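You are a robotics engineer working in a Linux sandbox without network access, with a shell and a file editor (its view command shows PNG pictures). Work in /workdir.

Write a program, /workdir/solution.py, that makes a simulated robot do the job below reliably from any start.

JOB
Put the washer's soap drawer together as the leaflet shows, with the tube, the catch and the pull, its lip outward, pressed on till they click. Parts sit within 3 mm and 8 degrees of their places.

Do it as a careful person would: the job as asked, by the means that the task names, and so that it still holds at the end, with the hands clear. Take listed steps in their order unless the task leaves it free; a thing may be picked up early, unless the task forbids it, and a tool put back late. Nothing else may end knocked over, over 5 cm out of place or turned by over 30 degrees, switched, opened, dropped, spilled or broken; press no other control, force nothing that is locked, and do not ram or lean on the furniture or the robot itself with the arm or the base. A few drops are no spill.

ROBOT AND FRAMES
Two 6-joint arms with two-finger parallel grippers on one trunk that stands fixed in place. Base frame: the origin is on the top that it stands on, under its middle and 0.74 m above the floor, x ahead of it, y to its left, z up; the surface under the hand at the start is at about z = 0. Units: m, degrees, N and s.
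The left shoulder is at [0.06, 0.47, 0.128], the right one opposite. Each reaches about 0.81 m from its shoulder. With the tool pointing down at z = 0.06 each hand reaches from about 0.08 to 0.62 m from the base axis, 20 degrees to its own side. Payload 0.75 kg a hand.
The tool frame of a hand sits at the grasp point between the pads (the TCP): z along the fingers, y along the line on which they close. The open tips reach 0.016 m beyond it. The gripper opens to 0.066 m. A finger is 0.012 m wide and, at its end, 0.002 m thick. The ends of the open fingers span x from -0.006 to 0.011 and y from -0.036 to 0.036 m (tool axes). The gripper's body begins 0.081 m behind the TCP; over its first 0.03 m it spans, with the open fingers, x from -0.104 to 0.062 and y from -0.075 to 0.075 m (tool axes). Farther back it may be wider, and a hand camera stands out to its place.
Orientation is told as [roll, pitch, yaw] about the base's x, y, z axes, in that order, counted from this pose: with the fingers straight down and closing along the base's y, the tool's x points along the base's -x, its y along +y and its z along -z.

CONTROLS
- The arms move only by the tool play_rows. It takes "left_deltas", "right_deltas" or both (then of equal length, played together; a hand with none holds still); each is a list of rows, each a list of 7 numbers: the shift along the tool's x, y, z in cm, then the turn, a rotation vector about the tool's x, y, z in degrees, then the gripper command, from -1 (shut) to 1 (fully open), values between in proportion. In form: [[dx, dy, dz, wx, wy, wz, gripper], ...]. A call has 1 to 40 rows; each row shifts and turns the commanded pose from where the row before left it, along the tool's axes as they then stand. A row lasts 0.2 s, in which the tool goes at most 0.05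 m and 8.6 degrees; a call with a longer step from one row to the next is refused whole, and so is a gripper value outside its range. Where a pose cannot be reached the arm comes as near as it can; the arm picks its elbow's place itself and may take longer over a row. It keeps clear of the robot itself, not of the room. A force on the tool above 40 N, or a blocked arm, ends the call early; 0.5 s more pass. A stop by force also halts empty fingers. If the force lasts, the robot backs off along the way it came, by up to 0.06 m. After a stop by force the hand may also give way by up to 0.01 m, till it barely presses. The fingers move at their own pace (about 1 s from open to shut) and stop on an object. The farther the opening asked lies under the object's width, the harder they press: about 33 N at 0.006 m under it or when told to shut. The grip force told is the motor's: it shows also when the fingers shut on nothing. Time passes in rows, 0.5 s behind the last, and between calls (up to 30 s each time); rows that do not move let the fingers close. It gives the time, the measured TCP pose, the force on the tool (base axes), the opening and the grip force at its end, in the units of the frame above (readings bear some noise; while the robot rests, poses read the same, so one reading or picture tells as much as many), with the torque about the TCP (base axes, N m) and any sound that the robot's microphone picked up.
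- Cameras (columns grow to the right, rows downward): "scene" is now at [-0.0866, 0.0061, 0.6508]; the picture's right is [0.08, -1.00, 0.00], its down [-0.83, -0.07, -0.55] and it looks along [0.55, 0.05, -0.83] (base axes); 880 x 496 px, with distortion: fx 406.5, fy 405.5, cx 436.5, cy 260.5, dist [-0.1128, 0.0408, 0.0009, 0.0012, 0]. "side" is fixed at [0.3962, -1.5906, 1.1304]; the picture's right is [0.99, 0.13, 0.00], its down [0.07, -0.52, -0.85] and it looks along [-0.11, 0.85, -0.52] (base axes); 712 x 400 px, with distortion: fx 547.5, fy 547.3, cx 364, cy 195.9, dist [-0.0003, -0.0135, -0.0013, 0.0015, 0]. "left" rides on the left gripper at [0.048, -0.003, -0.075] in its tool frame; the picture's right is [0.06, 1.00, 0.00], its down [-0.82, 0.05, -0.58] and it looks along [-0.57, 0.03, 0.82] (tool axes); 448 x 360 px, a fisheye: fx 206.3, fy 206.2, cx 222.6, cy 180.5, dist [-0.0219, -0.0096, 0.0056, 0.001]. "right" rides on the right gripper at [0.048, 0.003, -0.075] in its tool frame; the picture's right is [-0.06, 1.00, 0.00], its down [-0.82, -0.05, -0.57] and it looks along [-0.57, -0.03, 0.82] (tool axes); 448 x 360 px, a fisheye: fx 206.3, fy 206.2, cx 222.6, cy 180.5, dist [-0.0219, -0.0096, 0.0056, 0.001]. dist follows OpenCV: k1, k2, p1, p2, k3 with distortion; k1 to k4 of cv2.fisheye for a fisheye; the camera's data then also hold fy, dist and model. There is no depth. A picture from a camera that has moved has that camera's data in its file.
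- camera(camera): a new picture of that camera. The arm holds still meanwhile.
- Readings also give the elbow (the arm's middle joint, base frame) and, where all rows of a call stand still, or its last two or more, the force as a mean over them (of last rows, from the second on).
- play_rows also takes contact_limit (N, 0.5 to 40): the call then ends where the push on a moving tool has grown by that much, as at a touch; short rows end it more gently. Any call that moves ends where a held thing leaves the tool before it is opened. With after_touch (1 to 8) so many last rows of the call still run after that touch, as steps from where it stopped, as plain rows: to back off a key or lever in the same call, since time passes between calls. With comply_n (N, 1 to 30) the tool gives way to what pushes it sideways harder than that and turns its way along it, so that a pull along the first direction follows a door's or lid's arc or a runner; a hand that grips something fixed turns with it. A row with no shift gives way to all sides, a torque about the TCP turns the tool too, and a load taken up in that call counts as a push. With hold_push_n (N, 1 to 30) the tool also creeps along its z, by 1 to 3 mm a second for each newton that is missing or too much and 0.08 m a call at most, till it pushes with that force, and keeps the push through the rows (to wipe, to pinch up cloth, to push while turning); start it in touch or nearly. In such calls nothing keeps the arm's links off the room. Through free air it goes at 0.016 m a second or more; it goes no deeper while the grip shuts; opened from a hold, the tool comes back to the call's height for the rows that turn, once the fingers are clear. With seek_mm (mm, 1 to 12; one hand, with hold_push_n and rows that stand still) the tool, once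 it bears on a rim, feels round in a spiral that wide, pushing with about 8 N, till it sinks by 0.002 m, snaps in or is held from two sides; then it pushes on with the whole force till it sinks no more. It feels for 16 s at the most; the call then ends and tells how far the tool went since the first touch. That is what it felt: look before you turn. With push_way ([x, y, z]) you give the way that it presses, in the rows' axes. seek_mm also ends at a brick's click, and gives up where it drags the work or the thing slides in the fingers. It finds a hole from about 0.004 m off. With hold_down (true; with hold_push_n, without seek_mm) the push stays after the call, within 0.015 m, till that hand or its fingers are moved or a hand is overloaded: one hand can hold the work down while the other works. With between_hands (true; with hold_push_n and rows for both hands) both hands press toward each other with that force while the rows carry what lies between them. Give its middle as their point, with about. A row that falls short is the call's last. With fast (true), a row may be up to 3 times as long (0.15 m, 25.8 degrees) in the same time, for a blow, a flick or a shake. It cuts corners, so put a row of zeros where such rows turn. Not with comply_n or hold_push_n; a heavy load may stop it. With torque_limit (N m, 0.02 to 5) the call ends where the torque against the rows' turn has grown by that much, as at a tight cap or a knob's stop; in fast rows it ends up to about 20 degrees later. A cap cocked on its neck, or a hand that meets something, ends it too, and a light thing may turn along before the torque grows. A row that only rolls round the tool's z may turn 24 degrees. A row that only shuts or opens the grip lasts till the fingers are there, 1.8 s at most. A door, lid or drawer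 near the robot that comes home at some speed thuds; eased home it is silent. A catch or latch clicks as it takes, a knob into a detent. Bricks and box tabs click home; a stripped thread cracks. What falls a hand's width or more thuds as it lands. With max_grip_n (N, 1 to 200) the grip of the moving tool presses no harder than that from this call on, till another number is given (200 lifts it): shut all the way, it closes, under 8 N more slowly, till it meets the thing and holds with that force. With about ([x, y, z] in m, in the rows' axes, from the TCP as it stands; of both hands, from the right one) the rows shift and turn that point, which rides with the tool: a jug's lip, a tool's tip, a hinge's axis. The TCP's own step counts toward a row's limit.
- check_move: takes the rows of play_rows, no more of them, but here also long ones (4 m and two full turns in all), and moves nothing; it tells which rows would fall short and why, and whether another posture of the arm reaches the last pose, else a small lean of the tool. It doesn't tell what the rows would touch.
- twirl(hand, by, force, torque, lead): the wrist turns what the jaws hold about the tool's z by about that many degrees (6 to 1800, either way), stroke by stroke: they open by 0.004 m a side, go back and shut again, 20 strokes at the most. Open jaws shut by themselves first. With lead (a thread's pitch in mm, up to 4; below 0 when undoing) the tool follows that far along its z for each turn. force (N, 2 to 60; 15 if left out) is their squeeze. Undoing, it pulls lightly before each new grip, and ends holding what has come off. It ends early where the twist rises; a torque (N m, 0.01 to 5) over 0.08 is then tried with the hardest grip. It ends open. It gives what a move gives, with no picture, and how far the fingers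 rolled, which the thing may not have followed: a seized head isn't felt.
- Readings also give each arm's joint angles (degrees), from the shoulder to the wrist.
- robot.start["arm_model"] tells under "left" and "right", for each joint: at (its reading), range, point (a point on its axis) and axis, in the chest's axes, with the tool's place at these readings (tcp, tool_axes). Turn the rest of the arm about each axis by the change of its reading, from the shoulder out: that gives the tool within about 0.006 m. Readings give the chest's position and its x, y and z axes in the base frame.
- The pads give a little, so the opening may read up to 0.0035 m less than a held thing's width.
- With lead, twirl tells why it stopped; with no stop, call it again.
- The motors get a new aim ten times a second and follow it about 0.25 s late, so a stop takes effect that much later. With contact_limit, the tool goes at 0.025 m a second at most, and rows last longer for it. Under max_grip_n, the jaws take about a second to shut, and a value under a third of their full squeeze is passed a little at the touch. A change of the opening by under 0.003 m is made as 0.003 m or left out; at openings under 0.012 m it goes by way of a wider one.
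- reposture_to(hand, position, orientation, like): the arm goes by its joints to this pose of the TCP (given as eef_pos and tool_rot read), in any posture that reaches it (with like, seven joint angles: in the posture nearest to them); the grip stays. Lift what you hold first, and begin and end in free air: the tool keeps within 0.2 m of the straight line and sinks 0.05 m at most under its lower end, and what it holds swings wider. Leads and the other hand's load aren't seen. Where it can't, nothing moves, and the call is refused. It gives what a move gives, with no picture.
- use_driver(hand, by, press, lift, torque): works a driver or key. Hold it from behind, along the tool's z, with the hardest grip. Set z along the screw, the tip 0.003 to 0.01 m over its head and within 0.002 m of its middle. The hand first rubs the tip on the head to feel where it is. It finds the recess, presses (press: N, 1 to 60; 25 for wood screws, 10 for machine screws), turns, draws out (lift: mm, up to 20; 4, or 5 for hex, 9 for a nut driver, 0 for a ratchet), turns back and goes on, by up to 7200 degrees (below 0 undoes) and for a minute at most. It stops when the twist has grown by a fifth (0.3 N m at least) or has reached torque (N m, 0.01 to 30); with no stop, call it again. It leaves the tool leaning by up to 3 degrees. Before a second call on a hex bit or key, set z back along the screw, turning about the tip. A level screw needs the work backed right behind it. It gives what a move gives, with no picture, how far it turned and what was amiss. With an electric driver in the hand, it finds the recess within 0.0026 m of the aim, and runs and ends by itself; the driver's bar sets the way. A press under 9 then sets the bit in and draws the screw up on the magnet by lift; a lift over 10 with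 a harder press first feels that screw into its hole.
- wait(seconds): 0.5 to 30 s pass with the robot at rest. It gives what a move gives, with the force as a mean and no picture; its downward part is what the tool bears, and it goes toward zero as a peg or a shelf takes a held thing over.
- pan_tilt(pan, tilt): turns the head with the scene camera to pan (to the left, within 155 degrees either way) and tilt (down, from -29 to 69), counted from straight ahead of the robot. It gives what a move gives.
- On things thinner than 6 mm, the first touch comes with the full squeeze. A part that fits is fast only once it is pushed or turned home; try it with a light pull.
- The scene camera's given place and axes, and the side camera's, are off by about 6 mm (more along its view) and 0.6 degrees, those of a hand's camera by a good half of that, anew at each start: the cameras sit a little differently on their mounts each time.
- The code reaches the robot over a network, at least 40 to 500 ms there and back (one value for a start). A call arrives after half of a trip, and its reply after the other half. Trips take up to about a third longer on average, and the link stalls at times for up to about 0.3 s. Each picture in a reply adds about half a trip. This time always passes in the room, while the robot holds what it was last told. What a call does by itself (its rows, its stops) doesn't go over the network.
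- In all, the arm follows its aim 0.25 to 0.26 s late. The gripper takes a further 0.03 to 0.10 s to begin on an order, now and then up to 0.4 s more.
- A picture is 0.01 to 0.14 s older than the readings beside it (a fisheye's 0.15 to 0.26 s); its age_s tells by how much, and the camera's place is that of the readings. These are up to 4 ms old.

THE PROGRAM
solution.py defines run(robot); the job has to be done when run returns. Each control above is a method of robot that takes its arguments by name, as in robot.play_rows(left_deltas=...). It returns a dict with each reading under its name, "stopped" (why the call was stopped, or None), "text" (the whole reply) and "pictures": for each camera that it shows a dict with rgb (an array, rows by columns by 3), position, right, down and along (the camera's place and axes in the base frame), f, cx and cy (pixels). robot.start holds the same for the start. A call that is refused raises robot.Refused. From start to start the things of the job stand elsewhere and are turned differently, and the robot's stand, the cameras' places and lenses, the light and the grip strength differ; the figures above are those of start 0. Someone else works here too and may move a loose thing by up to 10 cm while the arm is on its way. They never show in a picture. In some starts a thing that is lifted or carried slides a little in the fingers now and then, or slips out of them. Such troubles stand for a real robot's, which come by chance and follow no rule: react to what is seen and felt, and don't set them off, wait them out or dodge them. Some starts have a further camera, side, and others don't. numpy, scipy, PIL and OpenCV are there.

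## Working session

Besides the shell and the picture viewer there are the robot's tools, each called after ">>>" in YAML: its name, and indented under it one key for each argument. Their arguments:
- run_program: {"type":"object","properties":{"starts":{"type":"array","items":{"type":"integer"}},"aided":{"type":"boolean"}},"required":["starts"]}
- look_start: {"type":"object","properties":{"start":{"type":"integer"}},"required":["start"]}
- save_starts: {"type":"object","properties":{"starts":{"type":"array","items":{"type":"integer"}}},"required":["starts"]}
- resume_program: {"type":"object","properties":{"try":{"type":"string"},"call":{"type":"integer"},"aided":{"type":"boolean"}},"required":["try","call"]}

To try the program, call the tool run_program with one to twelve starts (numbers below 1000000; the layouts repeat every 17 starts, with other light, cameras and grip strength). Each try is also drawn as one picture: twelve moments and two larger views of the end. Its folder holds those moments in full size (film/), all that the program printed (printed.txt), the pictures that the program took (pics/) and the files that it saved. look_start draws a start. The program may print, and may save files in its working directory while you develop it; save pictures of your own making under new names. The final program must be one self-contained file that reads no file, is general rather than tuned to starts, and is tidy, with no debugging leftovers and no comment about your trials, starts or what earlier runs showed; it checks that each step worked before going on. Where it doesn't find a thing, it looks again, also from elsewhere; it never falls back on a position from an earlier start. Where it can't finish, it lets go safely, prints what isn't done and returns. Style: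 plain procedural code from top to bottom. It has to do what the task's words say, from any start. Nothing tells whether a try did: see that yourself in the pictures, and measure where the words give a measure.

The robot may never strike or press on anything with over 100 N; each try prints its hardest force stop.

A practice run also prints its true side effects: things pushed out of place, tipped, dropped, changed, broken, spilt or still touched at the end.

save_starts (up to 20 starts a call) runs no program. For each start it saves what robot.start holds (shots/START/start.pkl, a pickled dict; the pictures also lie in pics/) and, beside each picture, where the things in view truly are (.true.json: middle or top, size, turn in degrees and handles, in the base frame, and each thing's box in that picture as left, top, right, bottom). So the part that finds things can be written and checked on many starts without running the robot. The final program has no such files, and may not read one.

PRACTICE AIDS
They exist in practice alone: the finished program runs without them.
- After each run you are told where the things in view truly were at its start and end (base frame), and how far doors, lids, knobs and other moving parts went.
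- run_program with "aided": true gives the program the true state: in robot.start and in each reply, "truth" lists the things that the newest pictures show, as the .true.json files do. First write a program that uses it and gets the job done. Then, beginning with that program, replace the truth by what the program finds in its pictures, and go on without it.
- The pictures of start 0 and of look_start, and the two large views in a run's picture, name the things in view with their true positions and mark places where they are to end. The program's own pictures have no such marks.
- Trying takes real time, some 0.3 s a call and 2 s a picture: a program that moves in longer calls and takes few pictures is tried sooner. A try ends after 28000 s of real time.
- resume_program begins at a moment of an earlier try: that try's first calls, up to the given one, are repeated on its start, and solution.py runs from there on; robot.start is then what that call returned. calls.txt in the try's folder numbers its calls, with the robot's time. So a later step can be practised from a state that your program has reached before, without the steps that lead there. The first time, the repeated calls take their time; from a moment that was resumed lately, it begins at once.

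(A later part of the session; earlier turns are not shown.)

```bash
cd /workdir; cat src/e_finding.py src/f_calibration.py src/z_debug.py
```

```text
# ---------------------------------------------------------------- finding things

UPRIGHT, ON_SIDE = np.eye(4), turn('x', 90)
RESTS = dict(body=[UPRIGHT], holder=[UPRIGHT], front=[UPRIGHT], cup=[UPRIGHT], cover=[UPRIGHT], cap=[UPRIGHT],
             catch=[ON_SIDE, UPRIGHT], pull=[UPRIGHT], tube=[ON_SIDE, UPRIGHT])
ROUND, SQUARE, OBLONG, KEYED = range(0, 360, 30), (0, 90, 180, 270), (0, 180), (0,)
DIVIDERS = ('gate', 'divider')
HOLDER_SLOTS = [shift(0, y * MM, 5 * MM) for y in (-27, 27)]
ON_TABLE = (15, 15, 0.3, 0.1, 0.1, 15)


def resting(name, rotation):
    """The thing turned this way, lying on the table with its middle over the origin."""
    corners = apply(rotation, SHAPES[name].corners)
    return shift(*-apply(rotation, SHAPES[name].middle)[:2], -corners[:, 2].min()) @ rotation


def middle_of(name, pose=None):
    return apply(job.places[name] if pose is None else pose, SHAPES[name].middle)


def about_middle(name, pose, rotation):
    centre = shift(*middle_of(name, pose))
    return centre @ rotation @ inv(centre) @ pose


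def headings(name, rest):
    reach = np.linalg.norm(apply(resting(name, rest), SHAPES[name].corners)[:, :2], axis=1).max()
    if name in ('tube', 'cap') and rest is UPRIGHT:
        return [0]
    return np.arange(0, 180, np.clip(0.55 / reach, 6, 30))


def likely_spots(view, name, pose):
    """Places on the table where the picture has a patch of the thing's colour and about its size."""
    half = np.ptp(apply(pose, SHAPES[name].corners), axis=0) / 2
    x, y = np.meshgrid(np.arange(-0.1, 0.62, 2 * MM), np.arange(-0.6, 0.6, 2 * MM))
    points = np.dstack([x, y, np.full_like(x, half[2])])
    ahead = unit(points - view.pose[:3, 3]) @ view.pose[:3, 2] > 0.5
    patch = (sample(colour_map(view, COLOURS[name]) * view.free, project(view, points)) > 0.5) & ahead
    patch = cv2.morphologyEx(patch.astype(np.uint8), cv2.MORPH_CLOSE, np.ones((3, 3), np.uint8))
    depth = cv2.distanceTransform(patch, cv2.DIST_L2, 5) * 2 * MM
    narrow = min(half[:2])
    ridge = ((depth >= cv2.dilate(depth, np.ones((9, 9), np.uint8)) - 0.5 * MM)
             & (depth > (0.25 if name == 'holder' else 0.6) * narrow) & (depth < 1.3 * np.hypot(narrow, half[2]) + 3 * MM))
    points, spots = points[ridge][np.argsort(-depth[ridge])], []
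    points = points[distance_to(STAND, points) > 0]
    while len(points):
        spots.append(points[0, :2])
        points = points[np.linalg.norm(points - points[0], axis=1) > 20 * MM]
    return spots


def scan(view, name):
    """The best match for a thing anywhere on the table, as (score, pose)."""
    best = (0.0, None)
    for rest in RESTS[name]:
        pose = resting(name, rest)
        moves = grid(0.04 if name in ('holder', 'body') else 0.02, (4 if name in ('holder', 'body', 'front') else 2.5) * MM)
        for spot in likely_spots(view, name, pose):
            poses = [shift(*spot) @ turn('z', angle) @ pose for angle in headings(name, rest)]
            best = max(best, search(view, name, poses, moves), key=lambda match: match[0])
    if best[1] is None:
        return best
    pose = fit_shape([view], name, best[1], ON_TABLE, (4, 3, 2), coarse=3)[0]
    return outline_match(view, name, pose, np.zeros((1, 3)))[0], pose


def find_leaflet(view):
    poses = [shift(x, y) @ turn('z', angle) for x in (0.42, 0.5, 0.58) for y in (-0.16, -0.08, 0, 0.08, 0.16)
             for angle in range(-114, -65, 4)]
    return search(view, 'leaflet', poses, grid(0.04, 5 * MM))[1]


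def best_body_fit(view, guesses, doubt, reaches):
    """Fits the body from each (pose, coarse rounds) guess, and gives the fit with the most rim found."""
    fits = [fit_shape([view], 'body', pose, doubt, reaches, screens=with_body(pose, job.fitted), coarse=coarse)
            for pose, coarse in guesses]
    note('body fits', np.array([fit[1] for fit in fits]))  #DBG
    return max(fits, key=lambda fit: fit[1])


def with_body(pose, names):
    """The shapes and poses of these fitted parts, were the body at this pose."""
    return [(SHAPES[name], pose @ inv(job.places['body']) @ job.places[name]) for name in names]


def move_body(pose):
    for name, (_, moved) in zip(job.fitted, with_body(pose, job.fitted)):
        job.places[name] = moved
    job.places['body'] = pose


def scene_view():
    picture = job.robot.camera(camera='scene')['pictures']['scene']
    return make_view(picture, picture_pose(picture))


def hand_view(arm):
    picture = job.robot.camera(camera=arm.name)['pictures'][arm.name]
    tool = true_tool(arm)
    return without(make_view(picture, tool @ arm.mount), fingers_at(tool, arm.width), 2)


def find_body(view):
    score, pose = scan(view, 'body')
    if score < 0.5:
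        return None
    if 'body' not in job.places:
        return best_body_fit(view, [(spun(pose, angle), 2) for angle in SQUARE], ON_TABLE, (4, 3, 2, 2))[0]
    pose = min((spun(pose, angle) for angle in SQUARE), key=lambda turned: gap(turned, job.places['body'])[1])
    return best_body_fit(view, [(pose, 2), (job.places['body'], 0)], ON_TABLE, (4, 3, 2, 2))[0]


def survey(view, wanted):
    """Finds the wanted things in a view of the table, big ones first, and gives the names of those found."""
    if 'leaflet' not in job.places:
        job.places['leaflet'] = find_leaflet(view)
    found = []
    for name in wanted:
        known = [other for other in job.places if other not in wanted or other in found]
        if COLOURS[name] in ('yellow', 'wood'):
            known.remove('leaflet')
        if name == 'body':
            known = ['leaflet']
        rest = without(view, [(SHAPES[other], job.places[other]) for other in known if other not in DIVIDERS], 1)
        if name == 'body':
            pose = find_body(rest)
            if pose is not None:
                move_body(pose)
                found.append(name)
            continue
        score, pose = scan(rest, name)
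        note('scan', name, score)  #DBG
        if score > 0.35:
            job.places[name] = pose
            found.append(name)
            if name == 'holder' and 'gate' not in job.fitted:
                slots = sorted((pose @ slot for slot in HOLDER_SLOTS), key=lambda slot: search(view, 'gate', [slot], grid(0.006, 2 * MM))[0])
                job.places['divider'], job.places['gate'] = slots
    show(view, list(job.places.items()), 'survey')  #DBG
    return found


def look_round():
    """Parks the arms and finds every loose thing anew with the head camera, turning it till all are seen."""
    for arm in job.arms.values():
        park(arm)
    wanted = [name for name in RESTS if name not in job.fitted]
    for pan, tilt in ((0, 60), (25, 60), (-25, 60)):
        job.robot.pan_tilt(pan=pan, tilt=tilt)
        found = survey(scene_view(), wanted)
        wanted = [name for name in wanted if name not in found]
        if not wanted:
            break
# ---------------------------------------------------------------- calibration

def finger_edges(view, opening):
    """Points on the inner edges, tips and outer edges of both fingers, in the tool's frame."""
    points, along, inside = [], [], []
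    for side in (-1, 1):
        corner = FINGER[0] * [1, side, 1] + [0, side * opening / 2, 0]
        for a, b, shares in ((0, 2, np.linspace(0.03, 0.8, 40)), (0, 4, np.linspace(0.15, 0.85, 8)),
                             (5, 7, np.linspace(0.03, 0.48, 25))):
            points.append(corner[a] + np.outer(shares, corner[b] - corner[a]))
            along.append(np.tile(unit(corner[b] - corner[a]), (len(shares), 1)))
            inside.append(np.tile([FINGER_X * MM, side * (opening / 2 + 4 * MM), 0], (len(shares), 1)))
    points, along, inside = np.vstack(points), np.vstack(along), np.vstack(inside)
    pixels = project(view, points)
    normal = unit((project(view, points + MM * along) - pixels)[:, ::-1] * [-1, 1])
    normal *= -np.sign(((project(view, inside) - pixels) * normal).sum(1))[:, None]
    return SimpleNamespace(point=points, pixel=pixels, normal=normal)


def calibrate_mount(arm):
    """Finds the camera's place on the hand from where it sees the fingers at two openings."""
    shots = []
    for opening in (0.024, FULL_OPENING):
        set_opening(arm, opening)
        play(arm, [commanded(arm)])
        view = hand_view(arm)
        shots.append((view, view.rgb.max(2).clip(0, 110), arm.width))
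    total, nominal = np.zeros(6), arm.mount
    anchor = place_of(nominal)
    for reach in (24, 18, 12, 8, 5, 3, 2, 2):
        rows = []
        for view, image, opening in shots:
            view.pose = arm.mount
            edges = finger_edges(view, opening)
            offset, strength = edge_offsets(image, edges, reach, -1)
            rate = (pixel_rates(view, edges.point) * edges.normal[:, None]).sum(2)
            rows.append(np.c_[rate, np.cross(edges.point - nominal[:3, 3], rate), offset, strength])
        rows = np.vstack(rows)
        total += solve_change(rows[:, :6], rows[:, 6], 0.5 * (rows[:, 7] / 25).clip(0, 1) ** 2, 1.5 * reach,
                              np.repeat([4 * MM, 0.35 * DEG], 3), total)
        arm.mount = anchor @ inv(twist(total)) @ inv(anchor) @ nominal
    note('mount', arm.name, -total / np.repeat([MM, DEG], 3), np.median(np.abs(rows[:, 6])))  #DBG


def look_pose(arm, target, distance, yaw, tilt):
    """The tool pose that has the target this far from the camera, in the part of the picture clear of the fingers."""
    rotation = turn('z', yaw) @ turn('y', -tilt) @ DOWN
    seen_at = arm.mount[:3, 3] + distance * unit(np.array([-0.2, 0, 1]))
    return shift(*(target - apply(rotation, seen_at))) @ rotation


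def best_look(arm, target, distance, yaw=None, tilt=0, spread=180):
    """A reachable, clear pose to see the target from, as near as may be to this yaw and tilt (None: the present yaw)."""
    yaw = heading(true_tool(arm) @ DOWN) if yaw is None else yaw
    options = [(abs(swing) / 40 + abs(lean) / 12 + farther / 0.03,
                look_pose(arm, target, distance + farther, yaw + swing, tilt + lean))
               for swing in range(-spread, spread + 1, 15) for lean in (0, 10, -10, 20, -20, 35) for farther in (0, 0.03, 0.07)]
    for _, pose in sorted(options, key=lambda option: option[0]):
        if joint_margin(arm, pose) > 3 and room_for(arm, pose) > 20 * MM:
            return pose
    return None


def fit_calibration(arm, sightings):
    """Joint offsets and small shifts of base and flange that make the body's sightings agree."""
    def adopt(values):
        arm.offsets, arm.flange = values[:6] * DEG, twist(values[6:12] * np.repeat([MM, DEG], 3))
        arm.base = shift(*values[12:15] * MM)
        return spun(first_guess, values[15])

    def errors(values):
        body = adopt(values)
        misses = [untwist(inv(body) @ true_tool(arm, joints) @ arm.mount @ seen) for joints, seen in sightings]
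        return np.r_[(np.array(misses) / np.repeat([0.4 * MM, 0.15 * DEG], 3)).ravel(), values / doubt]

    first_guess = job.places['body']
    doubt = np.array([1, 1, 1, 3, 3, 3, 0.7, 0.7, 0.7, 0.4, 0.4, 0.4, 15, 15, 1.5, 2])
    values = least_squares(errors, np.zeros(16)).x
    misses = errors(values)[:-16].reshape(-1, 6)
    note('calibration', arm.name, values, np.abs(misses).max(1))  #DBG
    return adopt(values), np.abs(misses).max(1)


def calibrate_arm(arm):
    """Looks at the body from several sides, since the joint readings are some degrees off."""
    sightings, body, missed = [], job.places['body'], 0
    before = body
    outward = np.arctan2(*(body[:3, 3] - arm.shoulder)[1::-1]) / DEG
    for yaw, tilt in ((0, 10), (0, 35), (-60, 25), (-110, 0), (-50, -10), (50, -10), (110, 0), (60, 25)):
        pose = best_look(arm, middle_of('body', body), 0.2, outward + yaw, tilt, 45)
        if pose is None:
            continue
        travel(arm, pose, 2)
        view = hand_view(arm)
        match = search(view, 'body', [spun(body, angle) for angle in (-7, 0, 7)], grid(0.045, 3 * MM))[1]
        guesses = [(match, 2), (body, 0)] if sightings else [(spun(match, angle), 2) for angle in SQUARE]
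        seen, found = best_body_fit(view, guesses, (20, 20, 10, 4, 4, 8), (12, 8, 5, 3, 2, 2))
        show(view, [('body', seen)], f'cal {found:.2f}')  #DBG
        if found < 0.55:
            missed += 1
            if missed > 1:
                raise Setback('the body is not where it was')
            continue
        if not sightings:
            job.places['body'] = spun(body, 90 * round((heading(seen) - heading(body)) / 90))
        sightings.append((arm.joints, inv(view.pose) @ seen))
        body, misses = fit_calibration(arm, sightings)
        if misses.max() > 7:
            raise Setback('the sightings of the body disagree')
    job.places['body'] = body
    look_round()
    if len(sightings) < 4 or gap(job.places['body'], before)[0] > 8 * MM:
        raise Setback('the body has moved')


# ================= debugging wrapper
import pickle, time, traceback, os
np.set_printoptions(precision=2, suppress=True, linewidth=250)
_D = SimpleNamespace(n=0, pic=0, log=None, t0=time.time(), truth={}, clock=0)
def note(*a):
    if _D.log is None: _D.log = open('notes.txt', 'a')
    _D.log.write(f'[{_D.n} {_D.clock:.0f}s] ' + ' '.join(f'{v:.2f}' if isinstance(v, (float, np.floating)) else str(v) for v in a) + '\n'); _D.log.flush()
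def show(view, items, text=''):
    sc = 2
    im = cv2.resize((255*(view.lens['rgb'][:, :, ::-1]/255.)**0.7).astype(np.uint8), None, fx=sc, fy=sc, interpolation=cv2.INTER_CUBIC)
    for n, T in items:
        e = seen_edges(view, SHAPES[n], T, 'rim' if n == 'body' else 'all')
        for u, s_ in zip(e.pixel[e.free], e.contour[e.free]): cv2.circle(im, tuple(((u+.5)*sc*16-8).astype(int)), 11, (0, 0, 255) if s_ else (255, 0, 255), -1, cv2.LINE_AA, 4)
    if view.lens['model'] == 'fisheye': im = im[::-1, ::-1][220:].copy()
    _D.pic += 1; cv2.putText(im, f'{_D.pic} c{_D.n} {text}', (3, 18), 0, 0.7, (0, 255, 255), 2)
    os.makedirs('shown', exist_ok=True); cv2.imwrite(f'shown/{_D.pic:03d}.jpg', im, [1, 90]); note('shown', _D.pic, text)
class _Proxy:
    def __init__(s, r): s.r = r; s.start = r.start
    def __getattr__(s, name):
        f = getattr(s.r, name)
        if not callable(f): return f
        def g(**k):
            _D.n += 1; r = f(**k); _D.clock = r.get('clock', _D.clock)
            for t in r.get('truth') or []: _D.truth[t['name']] = t
            if name == 'camera':
                os.makedirs('raw', exist_ok=True)
                pickle.dump(dict(pic=r['pictures'][k['camera']], cam=k['camera'], arms=job.arms, places=job.places, fitted=job.fitted, truth=_D.truth), open(f'raw/{_D.n:04d}.pkl', 'wb'))
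            else:
                extra = [l for l in r['text'].split('\n') if l.strip() and not l.startswith(('left_', 'right_', 'chest', 'head pan', 'clock')) and 'joints allow' not in l]
                if extra: note('REPLY', name, extra, [k for k in r if not k.startswith(('left', 'right', 'chest', 'head pan'))])
            return r
        return g
def checkpoint(tag):
    os.makedirs('ck', exist_ok=True); note('CHECKPOINT', _D.n, tag)
    pickle.dump({k: v for k, v in vars(job).items() if k != 'robot'}, open(f'ck/{_D.n:04d}.pkl', 'wb'))
def resumed(robot):
    if robot.start['clock'] == 0: return False
    name, n = open('/workdir/dev/resume.txt').read().split()[:2]
    vars(job).update(pickle.load(open(f'/workdir/runs/{name}/ck/{int(n):04d}.pkl', 'rb'))); job.robot = robot; _D.n = int(n)
    return True
_run = run
def run(robot):
    try: _run(_Proxy(robot))
    except Exception: note(traceback.format_exc()); print(traceback.format_exc()[-600:])
    print('real', round(time.time()-_D.t0), 'cpu', round(time.process_time()), 'calls', _D.n)
```

```bash
cd /workdir; cat src/g_handling.py; cat dev/y_task_keep.py; cat src/y_task.py; cat dev/lib.py dev/n.sh dev/mont.py; ls runs
```

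```text
# ---------------------------------------------------------------- grips and seats

def part(seat, entry, tips, across_x, across_y, turns, clicks=False):
    """seat: its place on the body; entry: how far above that it meets its guide; tips: the height of the
    finger tips on it; across: its width there, if it can be gripped that way; turns: those that leave it the same."""
    return SimpleNamespace(seat=shift(*np.array(seat) * MM), entry=entry * MM, tips=tips * MM,
                           widths=(across_y, across_x), turns=turns, clicks=clicks)


PARTS = dict(
    tube=part((0, 38, 3), 13.5, 26, 15, 15, ROUND, clicks=True),
    cap=part((0, 38, 3), 39.7, 31, 24.8, 24.8, ROUND),
    cover=part((0, -45.3, 34.5), 9.5, 9, 11.4, 33.4, OBLONG),
    gate=part((-50.4, 35, 3), 41, 44, 29.8, 11.4, OBLONG),
    divider=part((50.4, -20, 3), 41, 44, 29.8, 11.4, OBLONG),
    cup=part((50.4, 52.3, 3), 41, 43.5, 47, 47, SQUARE),
    catch=part((0, 88.5, 34), 10, 11, 25.8, 14.6, OBLONG, clicks=True),
    front=part((0, -88, 0), 40, 45.5, None, 13.8, KEYED),
    pull=part((0, -88, 56), 7, 7, None, 19.3, KEYED, clicks=True),
)
PINCH = np.array([FINGER_X, 0, 12]) * MM
PLAY = 14 * MM


def pinch_pose(point, yaw, tilt):
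    """The tool pose whose finger ends close on this point, along the y axis turned by yaw."""
    return shift(*point) @ turn('z', yaw) @ turn('y', -tilt) @ DOWN @ shift(*-PINCH)


def grips(name):
    """Ways to hold the upright part, each with its width and a cost."""
    spec = PARTS[name]
    point = [0, -2.95 * MM * (name == 'pull'), spec.tips + 4 * MM]
    for yaw in ROUND if spec.turns is ROUND else SQUARE:
        width = spec.widths[yaw // 90 % 2]
        for tilt in (0, 12, -12, 24, -24, 36) if width else ():
            wide = width > min(w for w in spec.widths if w)
            yield SimpleNamespace(pose=pinch_pose(point, yaw, tilt), width=width * MM, cost=(tilt / 14) ** 2 + wide)


def strain(arm, pose):
    """A cost for working at this pose, which grows near the arm's limits and at full stretch."""
    margin = min(joint_margin(arm, shift(z=height) @ pose) for height in (0, 0.07))
    stretch = max(0.0, 48 - joints_for(arm, shift(z=0.04) @ pose)[2] / DEG)
    return np.inf if margin < 4 else (stretch / 11) ** 2 + (max(0.0, 20 - margin) / 10) ** 2


def seat_of(name, body=None):
    return (job.places['body'] if body is None else body) @ PARTS[name].seat


def plan_fitting(name, arms, pose, body=None, check_room=True):
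    """The cheapest arm, grip and turn that take the upright part from this pose to its seat."""
    options, seat = [], seat_of(name, body)
    for arm in arms:
        for grip in grips(name):
            cost = grip.cost + strain(arm, pose @ grip.pose)
            for angle in PARTS[name].turns if cost < np.inf else ():
                end = seat @ turn('z', angle) @ grip.pose
                roll = np.abs(joints_for(arm, end)[5]) + np.abs(joints_for(arm, end)[5] - joints_for(arm, pose @ grip.pose)[5]) / 2
                options.append(SimpleNamespace(arm=arm, grip=grip, angle=angle, end=end, cost=cost + strain(arm, end) + roll / 4))
    for plan in sorted(options, key=lambda option: option.cost):
        if plan.cost == np.inf:
            break
        taking = hand_at(pose @ plan.grip.pose, plan.grip.width + PLAY)
        leaving = hand_at(plan.end, plan.grip.width + 6 * MM)
        if not check_room or (min(lowest(taking), clearance(taking, obstacles(name))) > 2 * MM
                              and clearance(leaving, obstacles(name)) > 0.5 * MM):
            return plan
    return None


def has_room(name, pose, opening, margin):
    hand = hand_at(pose, opening)
    return lowest(hand) > 2 * MM and clearance(hand, obstacles(name)) > margin


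def slanted_grips(name, now, then):
    """Grips half way between two of the part's axes: the one that points up now, and the one that will."""
    shape, across = SHAPES[name], np.cross(now, then)
    point = shape.middle + 2.5 * MM * now + max(np.ptp(shape.corners @ then) / 2 - 10 * MM, 2.5 * MM) * then
    for slant in (45, 40, 50, 35, 55):
        ahead = -np.cos(slant * DEG) * now - np.sin(slant * DEG) * then
        for side in (1, -1):
            pose = shift(*point)
            pose[:3, :3] = np.c_[np.cross(side * across, ahead), side * across, ahead]
            yield SimpleNamespace(pose=pose @ shift(*-PINCH), width=np.ptp(shape.corners @ across), cost=abs(slant - 45) / 10)


def free_spots(name, rest, arms):
    """Clear places on the table for a part, those near it and well within the arms' reach first."""
    spots = grid(0.4, 0.02) + [0.25, 0, 0]
    reach = np.array([np.linalg.norm(spots[:, :2] - arm.shoulder[:2], axis=1) for arm in arms])
    cost = (np.linalg.norm(spots - middle_of(name), axis=1) / 0.1 + ((np.abs(reach - 0.35) - 0.05).clip(0) ** 2).sum(0) / 0.06 ** 2)
    room = np.min([distance_to(shape, apply(inv(pose), spots + 4 * MM * UP)) for shape, pose in obstacles(name)], 0)
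    radius = np.linalg.norm(apply(resting(name, rest), SHAPES[name].corners)[:, :2], axis=1).max()
    good = (room > radius + 0.045) & (spots[:, 0] > 0.06) & (spots[:, 0] < 0.45) & (reach.max(0) < 0.56)
    return spots[good][np.argsort(cost[good])]


def plan_moving(name, ways, rest, then_fine, next_arms=()):
    """An arm, a grip and a place on the table where the part, resting that way, is fine for the next step."""
    pose = job.places[name]
    starts = [(grip.cost + strain(arm, pose @ grip.pose), arm, grip) for arm in job.arms.values() for grip in ways]
    starts = [(cost, arm, grip) for cost, arm, grip in sorted(starts, key=lambda start: start[0])
              if cost < np.inf and has_room(name, pose @ grip.pose, grip.width + PLAY, 3 * MM)]
    for cost, arm, grip in starts[:8]:
        first_roll = joints_for(arm, pose @ grip.pose)[5]
        for spot in free_spots(name, rest, [arm, *next_arms])[:12]:
            ends = [shift(*spot) @ turn('z', angle) @ resting(name, rest) for angle in range(0, 360, 20)]
            costs = [strain(arm, end @ grip.pose) + abs(joints_for(arm, end @ grip.pose)[3]) +
                     abs(joints_for(arm, end @ grip.pose)[5] - first_roll) / 4 for end in ends]
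            for index in np.argsort(costs)[:6]:
                end = ends[index]
                if costs[index] < 9 and has_room(name, end @ grip.pose, grip.width + PLAY, 10 * MM) and then_fine(end):
                    return SimpleNamespace(arm=arm, grip=grip, end=end, cost=cost + costs[index])
    return None


# ---------------------------------------------------------------- picking up

def screens_for(name):
    return [(SHAPES[other], pose) for other, pose in job.places.items()
            if other != name and np.linalg.norm(middle_of(other) - middle_of(name)) < 0.15]


def sight(arm, name, earlier=(), span=0.03):
    """Looks for a thing near where it should be, and corrects its place."""
    view, pose, screens = hand_view(arm), job.places[name], screens_for(name)
    angles = (0, -6, 6, -12, 12) if span > 0.01 else (0,)
    score, pose = search(view, name, [about_middle(name, pose, turn('z', angle)) for angle in angles], grid(span, 2 * MM), screens)
    pose = fit_shape([view], name, pose, ON_TABLE, (6, 4), screens=screens, coarse=2)[0]
    lean = 3 if name in DIVIDERS else 0.4
    pose, found = fit_shape([*earlier, view], name, pose, (5, 5, 3 if earlier else 0.3, lean, lean, 8), (4, 3, 2, 2), screens=screens)
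    show(view, [(name, pose)], f'sight {name} {score:.2f} {found:.2f}')  #DBG
    note('sight', name, (pose - job.places[name])[:3, 3] / MM, pose[:3, 3] / MM, heading(pose), score, found)  #DBG
    if score < 0.35:
        raise Setback(f'the {name} is not where it was')
    job.places[name] = pose
    return view


def check_hold(arm, doubt):
    """Measures how the load sits in the fingers, and gives the view."""
    view, tool = hand_view(arm), true_tool(arm)
    pose, found = fit_shape([view], arm.load, tool @ arm.hold, doubt, (4, 3, 2, 2), anchor=tool @ shift(*PINCH))
    show(view, [(arm.load, pose)], f'hold {arm.load} {found:.2f}')  #DBG
    note('hold', arm.load, untwist(shift(*-PINCH) @ inv(tool) @ pose @ inv(arm.hold) @ shift(*PINCH)) / np.repeat([MM, DEG], 3), arm.width / MM, found)  #DBG
    return view, inv(tool) @ pose


def pick(arm, name, grip):
    """Measures the thing from two sides, grips it and lifts it."""
    arm.grip = 1.0
    yaw = heading(job.places[name] @ grip.pose @ DOWN)
    aside = min((yaw + 90, yaw - 90), key=lambda angle: abs(joints_for(arm, look_pose(arm, middle_of(name), 0.16, angle, 10))[5]))
    travel(arm, best_look(arm, middle_of(name), 0.16, aside, 10), 2)
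    first = sight(arm, name)
    travel(arm, shift(z=0.032) @ job.places[name] @ grip.pose, 2)
    sight(arm, name, [first], 0.006)
    set_opening(arm, grip.width + PLAY)
    pose = job.places[name] @ grip.pose
    settle(arm, shift(z=0.02) @ pose, 2 * MM, 2)
    straight(arm, shift(z=0.005) @ pose, 5 * MM)
    settle(arm, pose, 1.0 * MM, 3)
    before = true_tool(arm)  #DBG
    set_opening(arm, 0)
    note('gripped', arm.width / MM, grip.width / MM, untwist(inv(before) @ true_tool(arm)) / np.repeat([MM, DEG], 3))  #DBG
    if abs(arm.width - grip.width) > 5 * MM:
        raise Setback(f'the fingers missed the {name}')
    miss = untwist(shift(*-PINCH) @ inv(true_tool(arm)) @ pose @ shift(*PINCH))
    arm.load, arm.hold = name, shift(*PINCH) @ twist(miss * [1, 0, 1, 0, 1, 0]) @ shift(*-PINCH) @ inv(grip.pose)
    note('miss', miss / np.repeat([MM, DEG], 3))  #DBG
    straight(arm, shift(z=0.03) @ true_tool(arm), rest=1)
    arm.hold = check_hold(arm, (0.8, 0.5, 0.4, 1, 1, 1.5))[1]


def let_go(arm, extra):
    job.places[arm.load] = true_tool(arm) @ arm.hold
    arm.load = None
    set_opening(arm, arm.width + extra)
    straight(arm, shift(z=0.04) @ true_tool(arm))


def put_down(arm, end):
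    pose = end @ inv(arm.hold)
    travel(arm, shift(z=0.035) @ pose, 1)
    check_hold(arm, (0.8, 0.5, 0.4, 1, 1, 1.5))
    settle(arm, shift(z=0.012) @ pose, 2 * MM, 2)
    settle(arm, shift(z=0.004) @ pose, 1.5 * MM, 2)
    straight(arm, shift(z=-0.001) @ pose, 2 * MM, 1)
    note('put down', untwist(inv(end) @ true_tool(arm) @ arm.hold) / np.repeat([MM, DEG], 3))  #DBG
    name = arm.load
    let_go(arm, PLAY)
    job.places[name] = end


def stand_up(name):
    for flip in (0, 180):
        job.places[name] = about_middle(name, job.places[name], turn('z', flip))
        now = job.places[name][2, :3].round()
        plan = plan_moving(name, list(slanted_grips(name, now, UP)), UPRIGHT, lambda end: plan_fitting(name, job.arms.values(), end))
        if plan:
            break
    note('STAND', name, plan.arm.name, plan.cost, plan.end[:3, 3], joints_for(plan.arm, job.places[name] @ plan.grip.pose) / DEG, joints_for(plan.arm, plan.end @ plan.grip.pose) / DEG)  #DBG
    pick(plan.arm, name, plan.grip)
    put_down(plan.arm, plan.end)


# ---------------------------------------------------------------- putting in

def sight_body(arm, view, near):
    """Corrects the body's place from a view of its rim; from near by only a part of it shows."""
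    screens = with_body(job.places['body'], job.fitted)
    view = without(view, load_of(arm, true_tool(arm)), 4)
    pose = job.places['body']
    if not near:
        pose = search(view, 'body', [spun(pose, angle) for angle in np.arange(-6, 7, 1.5)], grid(0.016, MM), screens, edge_match)[1]
    doubt = (0.7, 0.7, 0.3, 0.1, 0.1, 0.5) if near else (3, 3, 1.5, 0.2, 0.2, 2)
    pose, found = fit_shape([view], 'body', pose, doubt, (4, 3, 2, 2), anchor=place_of(pose) @ shift(z=0.044), screens=screens)
    show(view, [('body', pose)], f'body {found:.2f}')  #DBG
    note('body', near, untwist(inv(job.places['body']) @ pose) / np.repeat([MM, DEG], 3), found)  #DBG
    if found < 0.5:
        raise Setback('the body is not where it was')
    move_body(shift(*pose[:3, 3]) @ turn('z', heading(pose)))


def put_in(arm, name, angle):
    spec = PARTS[name]

    def tool_at(height):
        return seat_of(name) @ shift(z=height) @ turn('z', angle) @ inv(arm.hold)

    def offset():
        return untwist(inv(seat_of(name)) @ true_tool(arm) @ arm.hold @ turn('z', -angle)) / np.repeat([MM, DEG], 3)

    tip, loose = arm.hold[:3, 3], (1.5, 0.5, 1, 1, 4, 1.5)
    travel(arm, best_look(arm, middle_of('body'), 0.21, heading(tool_at(0) @ DOWN)), 2)
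    sight_body(arm, check_hold(arm, loose)[0], False)
    travel(arm, tool_at(max(spec.entry + 0.02, 0.064 - spec.seat[2, 3])))
    straight(arm, tool_at(spec.entry + 0.014))
    settle(arm, tool_at(spec.entry + 0.008), 1.5 * MM, 2, tip)
    sight_body(arm, check_hold(arm, loose)[0], True)
    settle(arm, tool_at(spec.entry + 0.003), 0.6 * MM, 4, tip)
    note('hover', offset())  #DBG
    straight(arm, tool_at(max(spec.entry - 0.007, 0)), 2 * MM, 1)
    note('peck', offset(), arm.force)  #DBG
    check_hold(arm, loose)
    straight(arm, tool_at(-0.001), 3 * MM, 1)
    note('down', offset(), arm.force)  #DBG
    check_hold(arm, loose)
    if spec.clicks:
        for depth in range(4, 20, 4):
            reply = play(arm, [joints_for(arm, tool_at(-depth * MM)) + arm.sag] * 2)
            note('press', depth, offset(), arm.force)  #DBG
            if 'click' in reply['text']:
                break
        straight(arm, tool_at(0), 2 * MM, 1)
        note('eased', offset(), arm.force)  #DBG
        check_hold(arm, loose)
        straight(arm, tool_at(0.008), 2 * MM, 2)
        note('pulled', offset(), arm.force)  #DBG
        check_hold(arm, loose)
        straight(arm, tool_at(0), 2 * MM, 1)
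    let_go(arm, 7 * MM)
    job.places[name] = seat_of(name) @ turn('z', angle)
    job.fitted.append(name)
    arm.grip = 1.0
    travel(arm, best_look(arm, middle_of('body'), 0.19), 2)
    view = hand_view(arm)
    sight_body(arm, view, False)
    pose, found = fit_shape([view], name, job.places[name], (2, 2, 3, 3, 3, 3), (5, 3, 2, 2), screens=screens_for(name))
    show(view, [(name, pose)], f'seated {name} {found:.2f}')  #DBG
    note('seated', name, untwist(inv(seat_of(name)) @ pose @ turn('z', -angle)) / np.repeat([MM, DEG], 3), found)  #DBG


def prepare(robot):
    wake_up(robot)
    look_round()
    for arm in job.arms.values():
        calibrate_mount(arm)
        for attempt in range(3):
            try:
                calibrate_arm(arm)
                break
            except Setback as setback:
                note('SETBACK', setback)
                look_round()


def run(robot):
    if not resumed(robot):
        prepare(robot)
    for name in PARTS:
        if name in job.fitted:
            continue
        checkpoint(name)
        if job.places[name][2, 2] < 0.5:
            stand_up(name)
            checkpoint(name + ' stood')
        plan = plan_fitting(name, job.arms.values(), job.places[name])
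        if plan is None:
            note('NO PLAN', name)
            continue
        note('PLAN', name, plan.arm.name, plan.cost, plan.grip.cost, plan.angle)
        park(job.arms['left' if plan.arm.name == 'right' else 'right'])
        pick(plan.arm, name, plan.grip)
        put_in(plan.arm, name, plan.angle)
        return


def run(robot):
    d = pickle.load(open('/workdir/runs/012_start5/raw/0097.pkl', 'rb'))
    job.robot, job.arms, job.places, job.fitted = robot, d['arms'], d['places'], d['fitted']
    arm = job.arms['right']
    start = true_tool(arm)
    def say(tag, reply):
        t = {k['name']: k for k in robot.camera(camera='right').get('truth', [])}
        note(tag, (true_tool(arm) - start)[:3, 3] / MM, arm.force, arm.width, [(t[k]['centre'], t[k]['foot_top_z'], t[k]['tilt'], t[k]['yaw']) for k in ('soap drawer body', 'siphon tube')])
    r = straight(arm, shift(z=-0.0085) @ start, 3 * MM, 1)
    down = true_tool(arm)
    set_opening(arm, 0.024)
    straight(arm, shift(z=0.03) @ down)
    set_opening(arm, 0.008)
    settle(arm, shift(z=0.019) @ down, MM)
    say('above', r)
    for n in (8, 20, 26, 30):
        r = robot.play_rows(right_deltas=[[0, 0, 0, 0, 0, 0, float(arm.grip)]] * 14, hold_push_n=n); take_readings(r); say(f'push {n}', r)
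    for k in range(3):
        r = robot.play_rows(right_deltas=[[0, 0, 0.4, 0, 0, 0, float(arm.grip)]] * 1); take_readings(r); say(f'more', r)
import glob,pickle,json,sys,time
for _f in sorted(glob.glob('/workdir/src/[a-y]_*.py')): exec(compile(open(_f).read(),_f,'exec'))
sys.path.insert(0,'/workdir/dev'); from mont import mont
np.set_printoptions(precision=2,suppress=True,linewidth=200)
TN=dict(body='soap drawer body',tube='siphon tube',cap='siphon cap',cover='softener cover',gate='liquid gate',divider='soak divider',cup='bleach cup',catch='release catch',front='drawer front',pull='drawer pull',holder='divider holder',leaflet='soap drawer leaflet')
def true_pose(n,t):
    T=shift(*t['centre'])@turn('z',t['yaw']+90*(n=='tube'))@(turn('x',90) if t['tilt']>45 else np.eye(4))@shift(*-SHAPES[n].middle)
    return T
def overlay(view,items,sc=2,crop=None,gam=0.7,text='',kind='all'):
    im=cv2.resize((255*(view.lens['rgb'][:,:,::-1]/255.)**gam).astype(np.uint8),None,fx=sc,fy=sc,interpolation=cv2.INTER_CUBIC)
    cs,_=cv2.findContours(cv2.resize(view.free,None,fx=sc,fy=sc,interpolation=cv2.INTER_NEAREST),cv2.RETR_LIST,cv2.CHAIN_APPROX_NONE); cv2.drawContours(im,cs,-1,(0,200,200),1)
    for sh,T in items:
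        sh=SHAPES[sh] if isinstance(sh,str) else sh
        e=seen_edges(view,sh,T,'rim' if sh is SHAPES['body'] and kind=='all' else kind)
        for u,s_ in zip(e.pixel[e.free],e.contour[e.free]): cv2.circle(im,tuple(((u+.5)*sc*16-8).astype(int)),12,(0,0,255) if s_ else (255,0,255),-1,cv2.LINE_AA,4)
    if crop: im=im[int(crop[1]*sc):int(crop[3]*sc),int(crop[0]*sc):int(crop[2]*sc)]
    if view.lens['model']=='fisheye': im=im[::-1,::-1].copy()
    cv2.putText(im,text,(3,14),0,0.5,(0,255,255),1); return im
def note(*a): print(*[round(float(v),2) if isinstance(v,(float,np.floating)) else v for v in a])
def show(*a): pass
#!/bin/bash
# n.sh run [from-pattern] : condensed notes
sed -n "/${2:-CHECKPOINT}/,\$p" /workdir/runs/$1/notes.txt | grep -vE "^(left|right|chest|head|clock)|shown|${3:-settle|travel}" | sed 's/  */ /g; s/\[ /[/g' | cut -c1-260
import sys,cv2,numpy as np
def mont(files,out,cols=3,scale=1.0,rot=False,crop=None):
    ims=[]
    for f in files:
        im=cv2.imread(f) if isinstance(f,str) else f
        if crop: im=im[crop[1]:crop[3],crop[0]:crop[2]]
        if rot: im=im[::-1,::-1]
        im=cv2.resize(im,None,fx=scale,fy=scale,interpolation=cv2.INTER_CUBIC if scale>1 else cv2.INTER_AREA)
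        if isinstance(f,str): cv2.putText(im,f.split('/')[-1][:-4],(3,14),0,0.5,(0,255,255),1)
        ims.append(im)
    H=max(i.shape[0] for i in ims);W=max(i.shape[1] for i in ims)
    ims=[cv2.copyMakeBorder(i,0,H-i.shape[0],0,W-i.shape[1],0) for i in ims]
    while len(ims)%cols: ims.append(np.zeros_like(ims[0]))
    cv2.imwrite(out,np.vstack([np.hstack(ims[j:j+cols]) for j in range(0,len(ims),cols)]))
if __name__=='__main__':
    import argparse
    a=argparse.ArgumentParser();a.add_argument('files',nargs='+');a.add_argument('-o',default='/workdir/pics/m.png');a.add_argument('-c',type=int,default=3);a.add_argument('-s',type=float,default=1);a.add_argument('-r',action='store_true');a.add_argument('--crop',type=int,nargs=4)
    a=a.parse_args();mont(a.files,a.o,a.c,a.s,a.r,a.crop)
002_start1
003_start0
004_start10
004_start8
005_start6
005_start8
006_start8
007_start1
007_start10
007_start12
007_start3
008_start3
008_start8
009_start0
009_start2
009_start4
009_start5
010_start5
011_start5
012_start5
013_start5
014_start5
015_start5
```

View /workdir/start0/pics/000_scene.png

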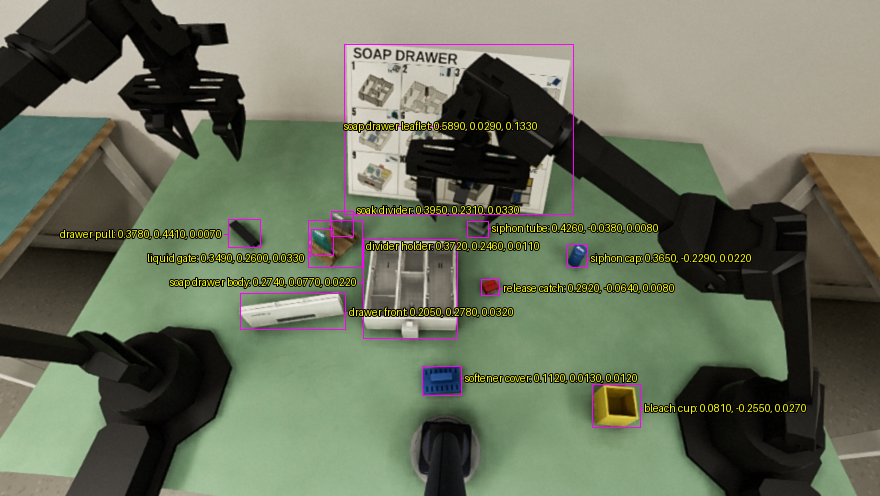

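```bash
cd /workdir; ls -lt pics | head -60; ls shots; cat dev/lay.py
```

```text
total 11768
-rw-r--r-- 1 agent agent 1413196 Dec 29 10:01 m.png
-rw-r--r-- 1 agent agent 2284670 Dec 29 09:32 m0.png
-rw-r--r-- 1 agent agent 1411591 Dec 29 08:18 a.png
-rw-r--r-- 1 agent agent 3173509 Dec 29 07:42 m2.png
-rw-r--r-- 1 agent agent 3760043 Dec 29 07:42 m1.png
0
1
10
11
12
13
14
15
16
2
3
4
5
6
7
8
9
import json,glob,numpy as np,cv2
SH={'L':np.array([0.06,0.47]),'R':np.array([0.06,-0.47])}
S={'siphon tube':(0,38),'siphon cap':(0,38),'softener cover':(0,-45),'liquid gate':(-50,35),'soak divider':(50,-20),'bleach cup':(50,52),'release catch':(0,88),'drawer front':(0,-88),'drawer pull':(0,-90)}
ims=[]
for k in range(17):
    T={}
    for f in glob.glob(f'shots/{k}/pics/*.true.json'):
        for t in json.load(open(f))['things']: T[t['name']]=t
    b=T['soap drawer body']; a=np.radians(b['yaw']); R=np.array([[np.cos(a),-np.sin(a)],[np.sin(a),np.cos(a)]]); o=np.array(b['centre'][:2])-R@[0,0.005]
    s=f"{k:2d} ({o[0]:.2f},{o[1]:+.2f},{b['yaw']:4.0f}) "
    for n,p in S.items():
        if n not in T: s+=' ??'; continue
        q=o+R@p/1000; c=np.array(T[n]['centre'][:2])
        best=min((max(np.linalg.norm(q-SH[h]),np.linalg.norm(c-SH[h])),h) for h in SH)
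        s+=f" {n.split()[1][:4]}:{best[1]}{best[0]*100:.0f}"+('*' if best[0]>0.555 else ' ')
    print(s)
    im=np.full((300,480,3),255,np.uint8); px=lambda p:np.int32(np.stack([240-p[...,1]*400,260-p[...,0]*400],-1))
    for h in SH: cv2.circle(im,px(SH[h]),int(0.555*400),(200,200,200)); cv2.circle(im,px(SH[h]),40,(0,0,0))
    cv2.circle(im,px(np.zeros(2)),18,(0,0,0))
    for n,t in T.items():
        a=np.radians(t['yaw']); R2=np.array([[np.cos(a),-np.sin(a)],[np.sin(a),np.cos(a)]]); sz=t['size'][:2] if t['tilt']<45 else [0.03,0.03]
        P=np.array(t['centre'][:2])+(np.array([[1,1],[1,-1],[-1,-1],[-1,1]])*sz/2)@R2.T
        cv2.polylines(im,[px(P)],True,(255,0,0)); cv2.putText(im,n.split()[-1][:3],px(np.array(t['centre'][:2])),0,0.35,(0,0,200))
    cv2.line(im,px(o),px(o+R@[0,-0.1]),(0,150,0),2); cv2.putText(im,str(k),(5,15),0,0.6,(0,0,0)); ims.append(im)
import sys; sys.path.insert(0,'dev'); from mont import mont
mont(ims,'pics/m.png',4)
```

```bash
cd /workdir; python dev/lay.py; for r in runs/*; do echo $r $(ls $r/pics 2>/dev/null | wc -l); done; python -c "
import json;d=json.load(open('shots/0/pics/000_scene.true.json'));print(json.dumps(d)[:3000])"
```

```text
 0 (0.28,+0.08,  94)  tube:R57* cap:R57* cove:L47  gate:L48  divi:L41  cup:R62* catc:R56* fron:L49  pull:L49 
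 1 (0.19,-0.01,-162)  tube:L53  cap:R54  cove:R52  gate:L53  divi:L48  cup:R59* catc:R43  fron:L41  pull:L40 
 2 (0.34,+0.06, -67)  tube:L60* cap:R63* cove:L49  gate:L45  divi:L54  cup:L61* catc:L66* fron:L48  pull:L48 
 3 (0.32,-0.04,  91)  tube:R49  cap:R49  cove:R53  gate:L61* divi:L54  cup:R52  catc:R46  fron:L62* pull:R56*
 4 (0.18,-0.07, -61)  tube:R45  cap:L55  cove:R39  gate:L50  divi:L61* cup:R53  catc:R49  fron:L58* pull:L59*
 5 (0.16,-0.04,  93)  tube:R43  cap:R43  cove:R46  gate:R56* divi:L51  cup:R48  catc:R43  fron:L54  pull:L54 
 6 (0.28,+0.02,  -8)  tube:R58* cap:R58* cove:R50  gate:L44  divi:L54  cup:R60* catc:R62* fron:L57* pull:L58*
 7 (0.30,+0.06,  63)  tube:R59* cap:L58* cove:R58* gate:L48  divi:L47  cup:R64* catc:R59* fron:L55  pull:L56*
 8 (0.26,-0.01,  67)  tube:R51  cap:R51  cove:R51  gate:L53  divi:L50  cup:R56* catc:R51  fron:L59* pull:L59*
 9 (0.37,-0.06, 101)  tube:R49  cap:R49  cove:R55  gate:L65* divi:L57* cup:R52  catc:R45  fron:R59* pull:L65*
10 (0.29,-0.04, -16)  tube:R53  cap:R53  cove:R44  gate:L50  divi:L60* cup:R55  catc:R57* fron:L62* pull:L63*
11 (0.22,+0.01, -40)  tube:R54  cap:R54  cove:R47  gate:L43  divi:L54  cup:R57* catc:R59* fron:L54  pull:L54 
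12 (0.30,+0.07, -95)  tube:R60* cap:R60* cove:R57* gate:L45  divi:L50  cup:L54  catc:R62* fron:L42  pull:L42 
13 (0.26,+0.00, -91)  tube:R53  cap:R53  cove:R50  gate:L48  divi:L55  cup:R49  catc:R55  fron:L48  pull:L48 
14 (0.29,+0.04,  81)  tube:R55  cap:R55  cove:R57* gate:L51  divi:L47  cup:R60* catc:R54  fron:L55  pull:L55 
15 (0.26,-0.01,  86)  tube:R50  cap:R50  cove:R52  gate:L55  divi:L49  cup:R54  catc:R48  fron:R56* pull:L57*
16 (0.27,-0.08,-104)  tube:R45  cap:R45  cove:R43  gate:L57* divi:L62* cup:R41  catc:R47  fron:L54  pull:L54 
runs/002_start1 8
runs/003_start0 34
runs/004_start10 286
runs/004_start8 300
runs/005_start6 32
runs/005_start8 32
runs/006_start8 8
runs/007_start1 42
runs/007_start10 24
runs/007_start12 24
runs/007_start3 24
runs/008_start3 8
runs/008_start8 8
runs/009_start0 50
runs/009_start2 50
runs/009_start4 50
runs/009_start5 50
runs/010_start5 52
runs/011_start5 98
runs/012_start5 182
runs/013_start5 20
runs/014_start5 16
runs/015_start5 18
{"time_s": 0.0, "things": [{"name": "soap drawer body", "centre": [0.274, 0.077, 0.022], "size": [0.156, 0.183, 0.044], "yaw": 94.0, "tilt": 0, "foot_top_z": [0.0, 0.044], "box": [363, 239, 457, 338]}, {"name": "siphon cap", "centre": [0.365, -0.229, 0.022], "size": [0.025, 0.025, 0.044], "yaw": 48.0, "tilt": 0, "foot_top_z": [0.0, 0.044], "box": [567, 244, 587, 267]}, {"name": "softener cover", "centre": [0.112, 0.013, 0.012], "size": [0.043, 0.061, 0.024], "yaw": 8.0, "tilt": 0, "foot_top_z": [0.0, 0.024], "box": [422, 366, 461, 395]}, {"name": "liquid gate", "centre": [0.349, 0.26, 0.033], "size": [0.047, 0.012, 0.056], "yaw": -122.0, "tilt": 2, "foot_top_z": [0.005, 0.061], "box": [311, 229, 333, 255]}, {"name": "soak divider", "centre": [0.395, 0.231, 0.033], "size": [0.047, 0.012, 0.056], "yaw":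 -122.0, "tilt": 2, "foot_top_z": [0.005, 0.061], "box": [331, 211, 353, 236]}, {"name": "bleach cup", "centre": [0.081, -0.255, 0.027], "size": [0.047, 0.047, 0.054], "yaw": 88.0, "tilt": 0, "foot_top_z": [0.0, 0.054], "box": [592, 384, 640, 427]}, {"name": "drawer front", "centre": [0.205, 0.278, 0.032], "size": [0.168, 0.014, 0.063], "yaw": -76.0, "tilt": 0, "foot_top_z": [0.0, 0.063], "box": [240, 293, 345, 329]}, {"name": "siphon tube", "centre": [0.426, -0.038, 0.008], "size": [0.015, 0.015, 0.04], "yaw": 58.0, "tilt": 90, "foot_top_z": [0.0, 0.015], "box": [467, 221, 488, 237]}, {"name": "release catch", "centre": [0.292, -0.064, 0.008], "size": [0.026, 0.015, 0.02], "yaw": -63.0, "tilt": 90, "foot_top_z": [0.0, 0.015], "box": [481, 279, 499, 295]}, {"name": "drawer pull", "centre": [0.378, 0.441, 0.007], "size": [0.084, 0.02, 0.014], "yaw": -127.0, "tilt": 0, "foot_top_z": [0.0, 0.014], "box": [228, 219, 260, 247]}, {"name": "divider holder", "centre": [0.372, 0.246, 0.011], "size": [0.064, 0.09, 0.022], "yaw": -122.0, "tilt": 0, "foot_top_z": [0.0, 0.022], "box": [308, 220, 362, 267]}, {"name": "soap drawer leaflet", "centre": [0.589, 0.029, 0.133], "size": [0.42, 0.193, 0.265], "yaw": -94.0, "tilt": 0, "foot_top_z": [0.0, 0.265], "box": [344, 44, 573, 214]}]}
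```

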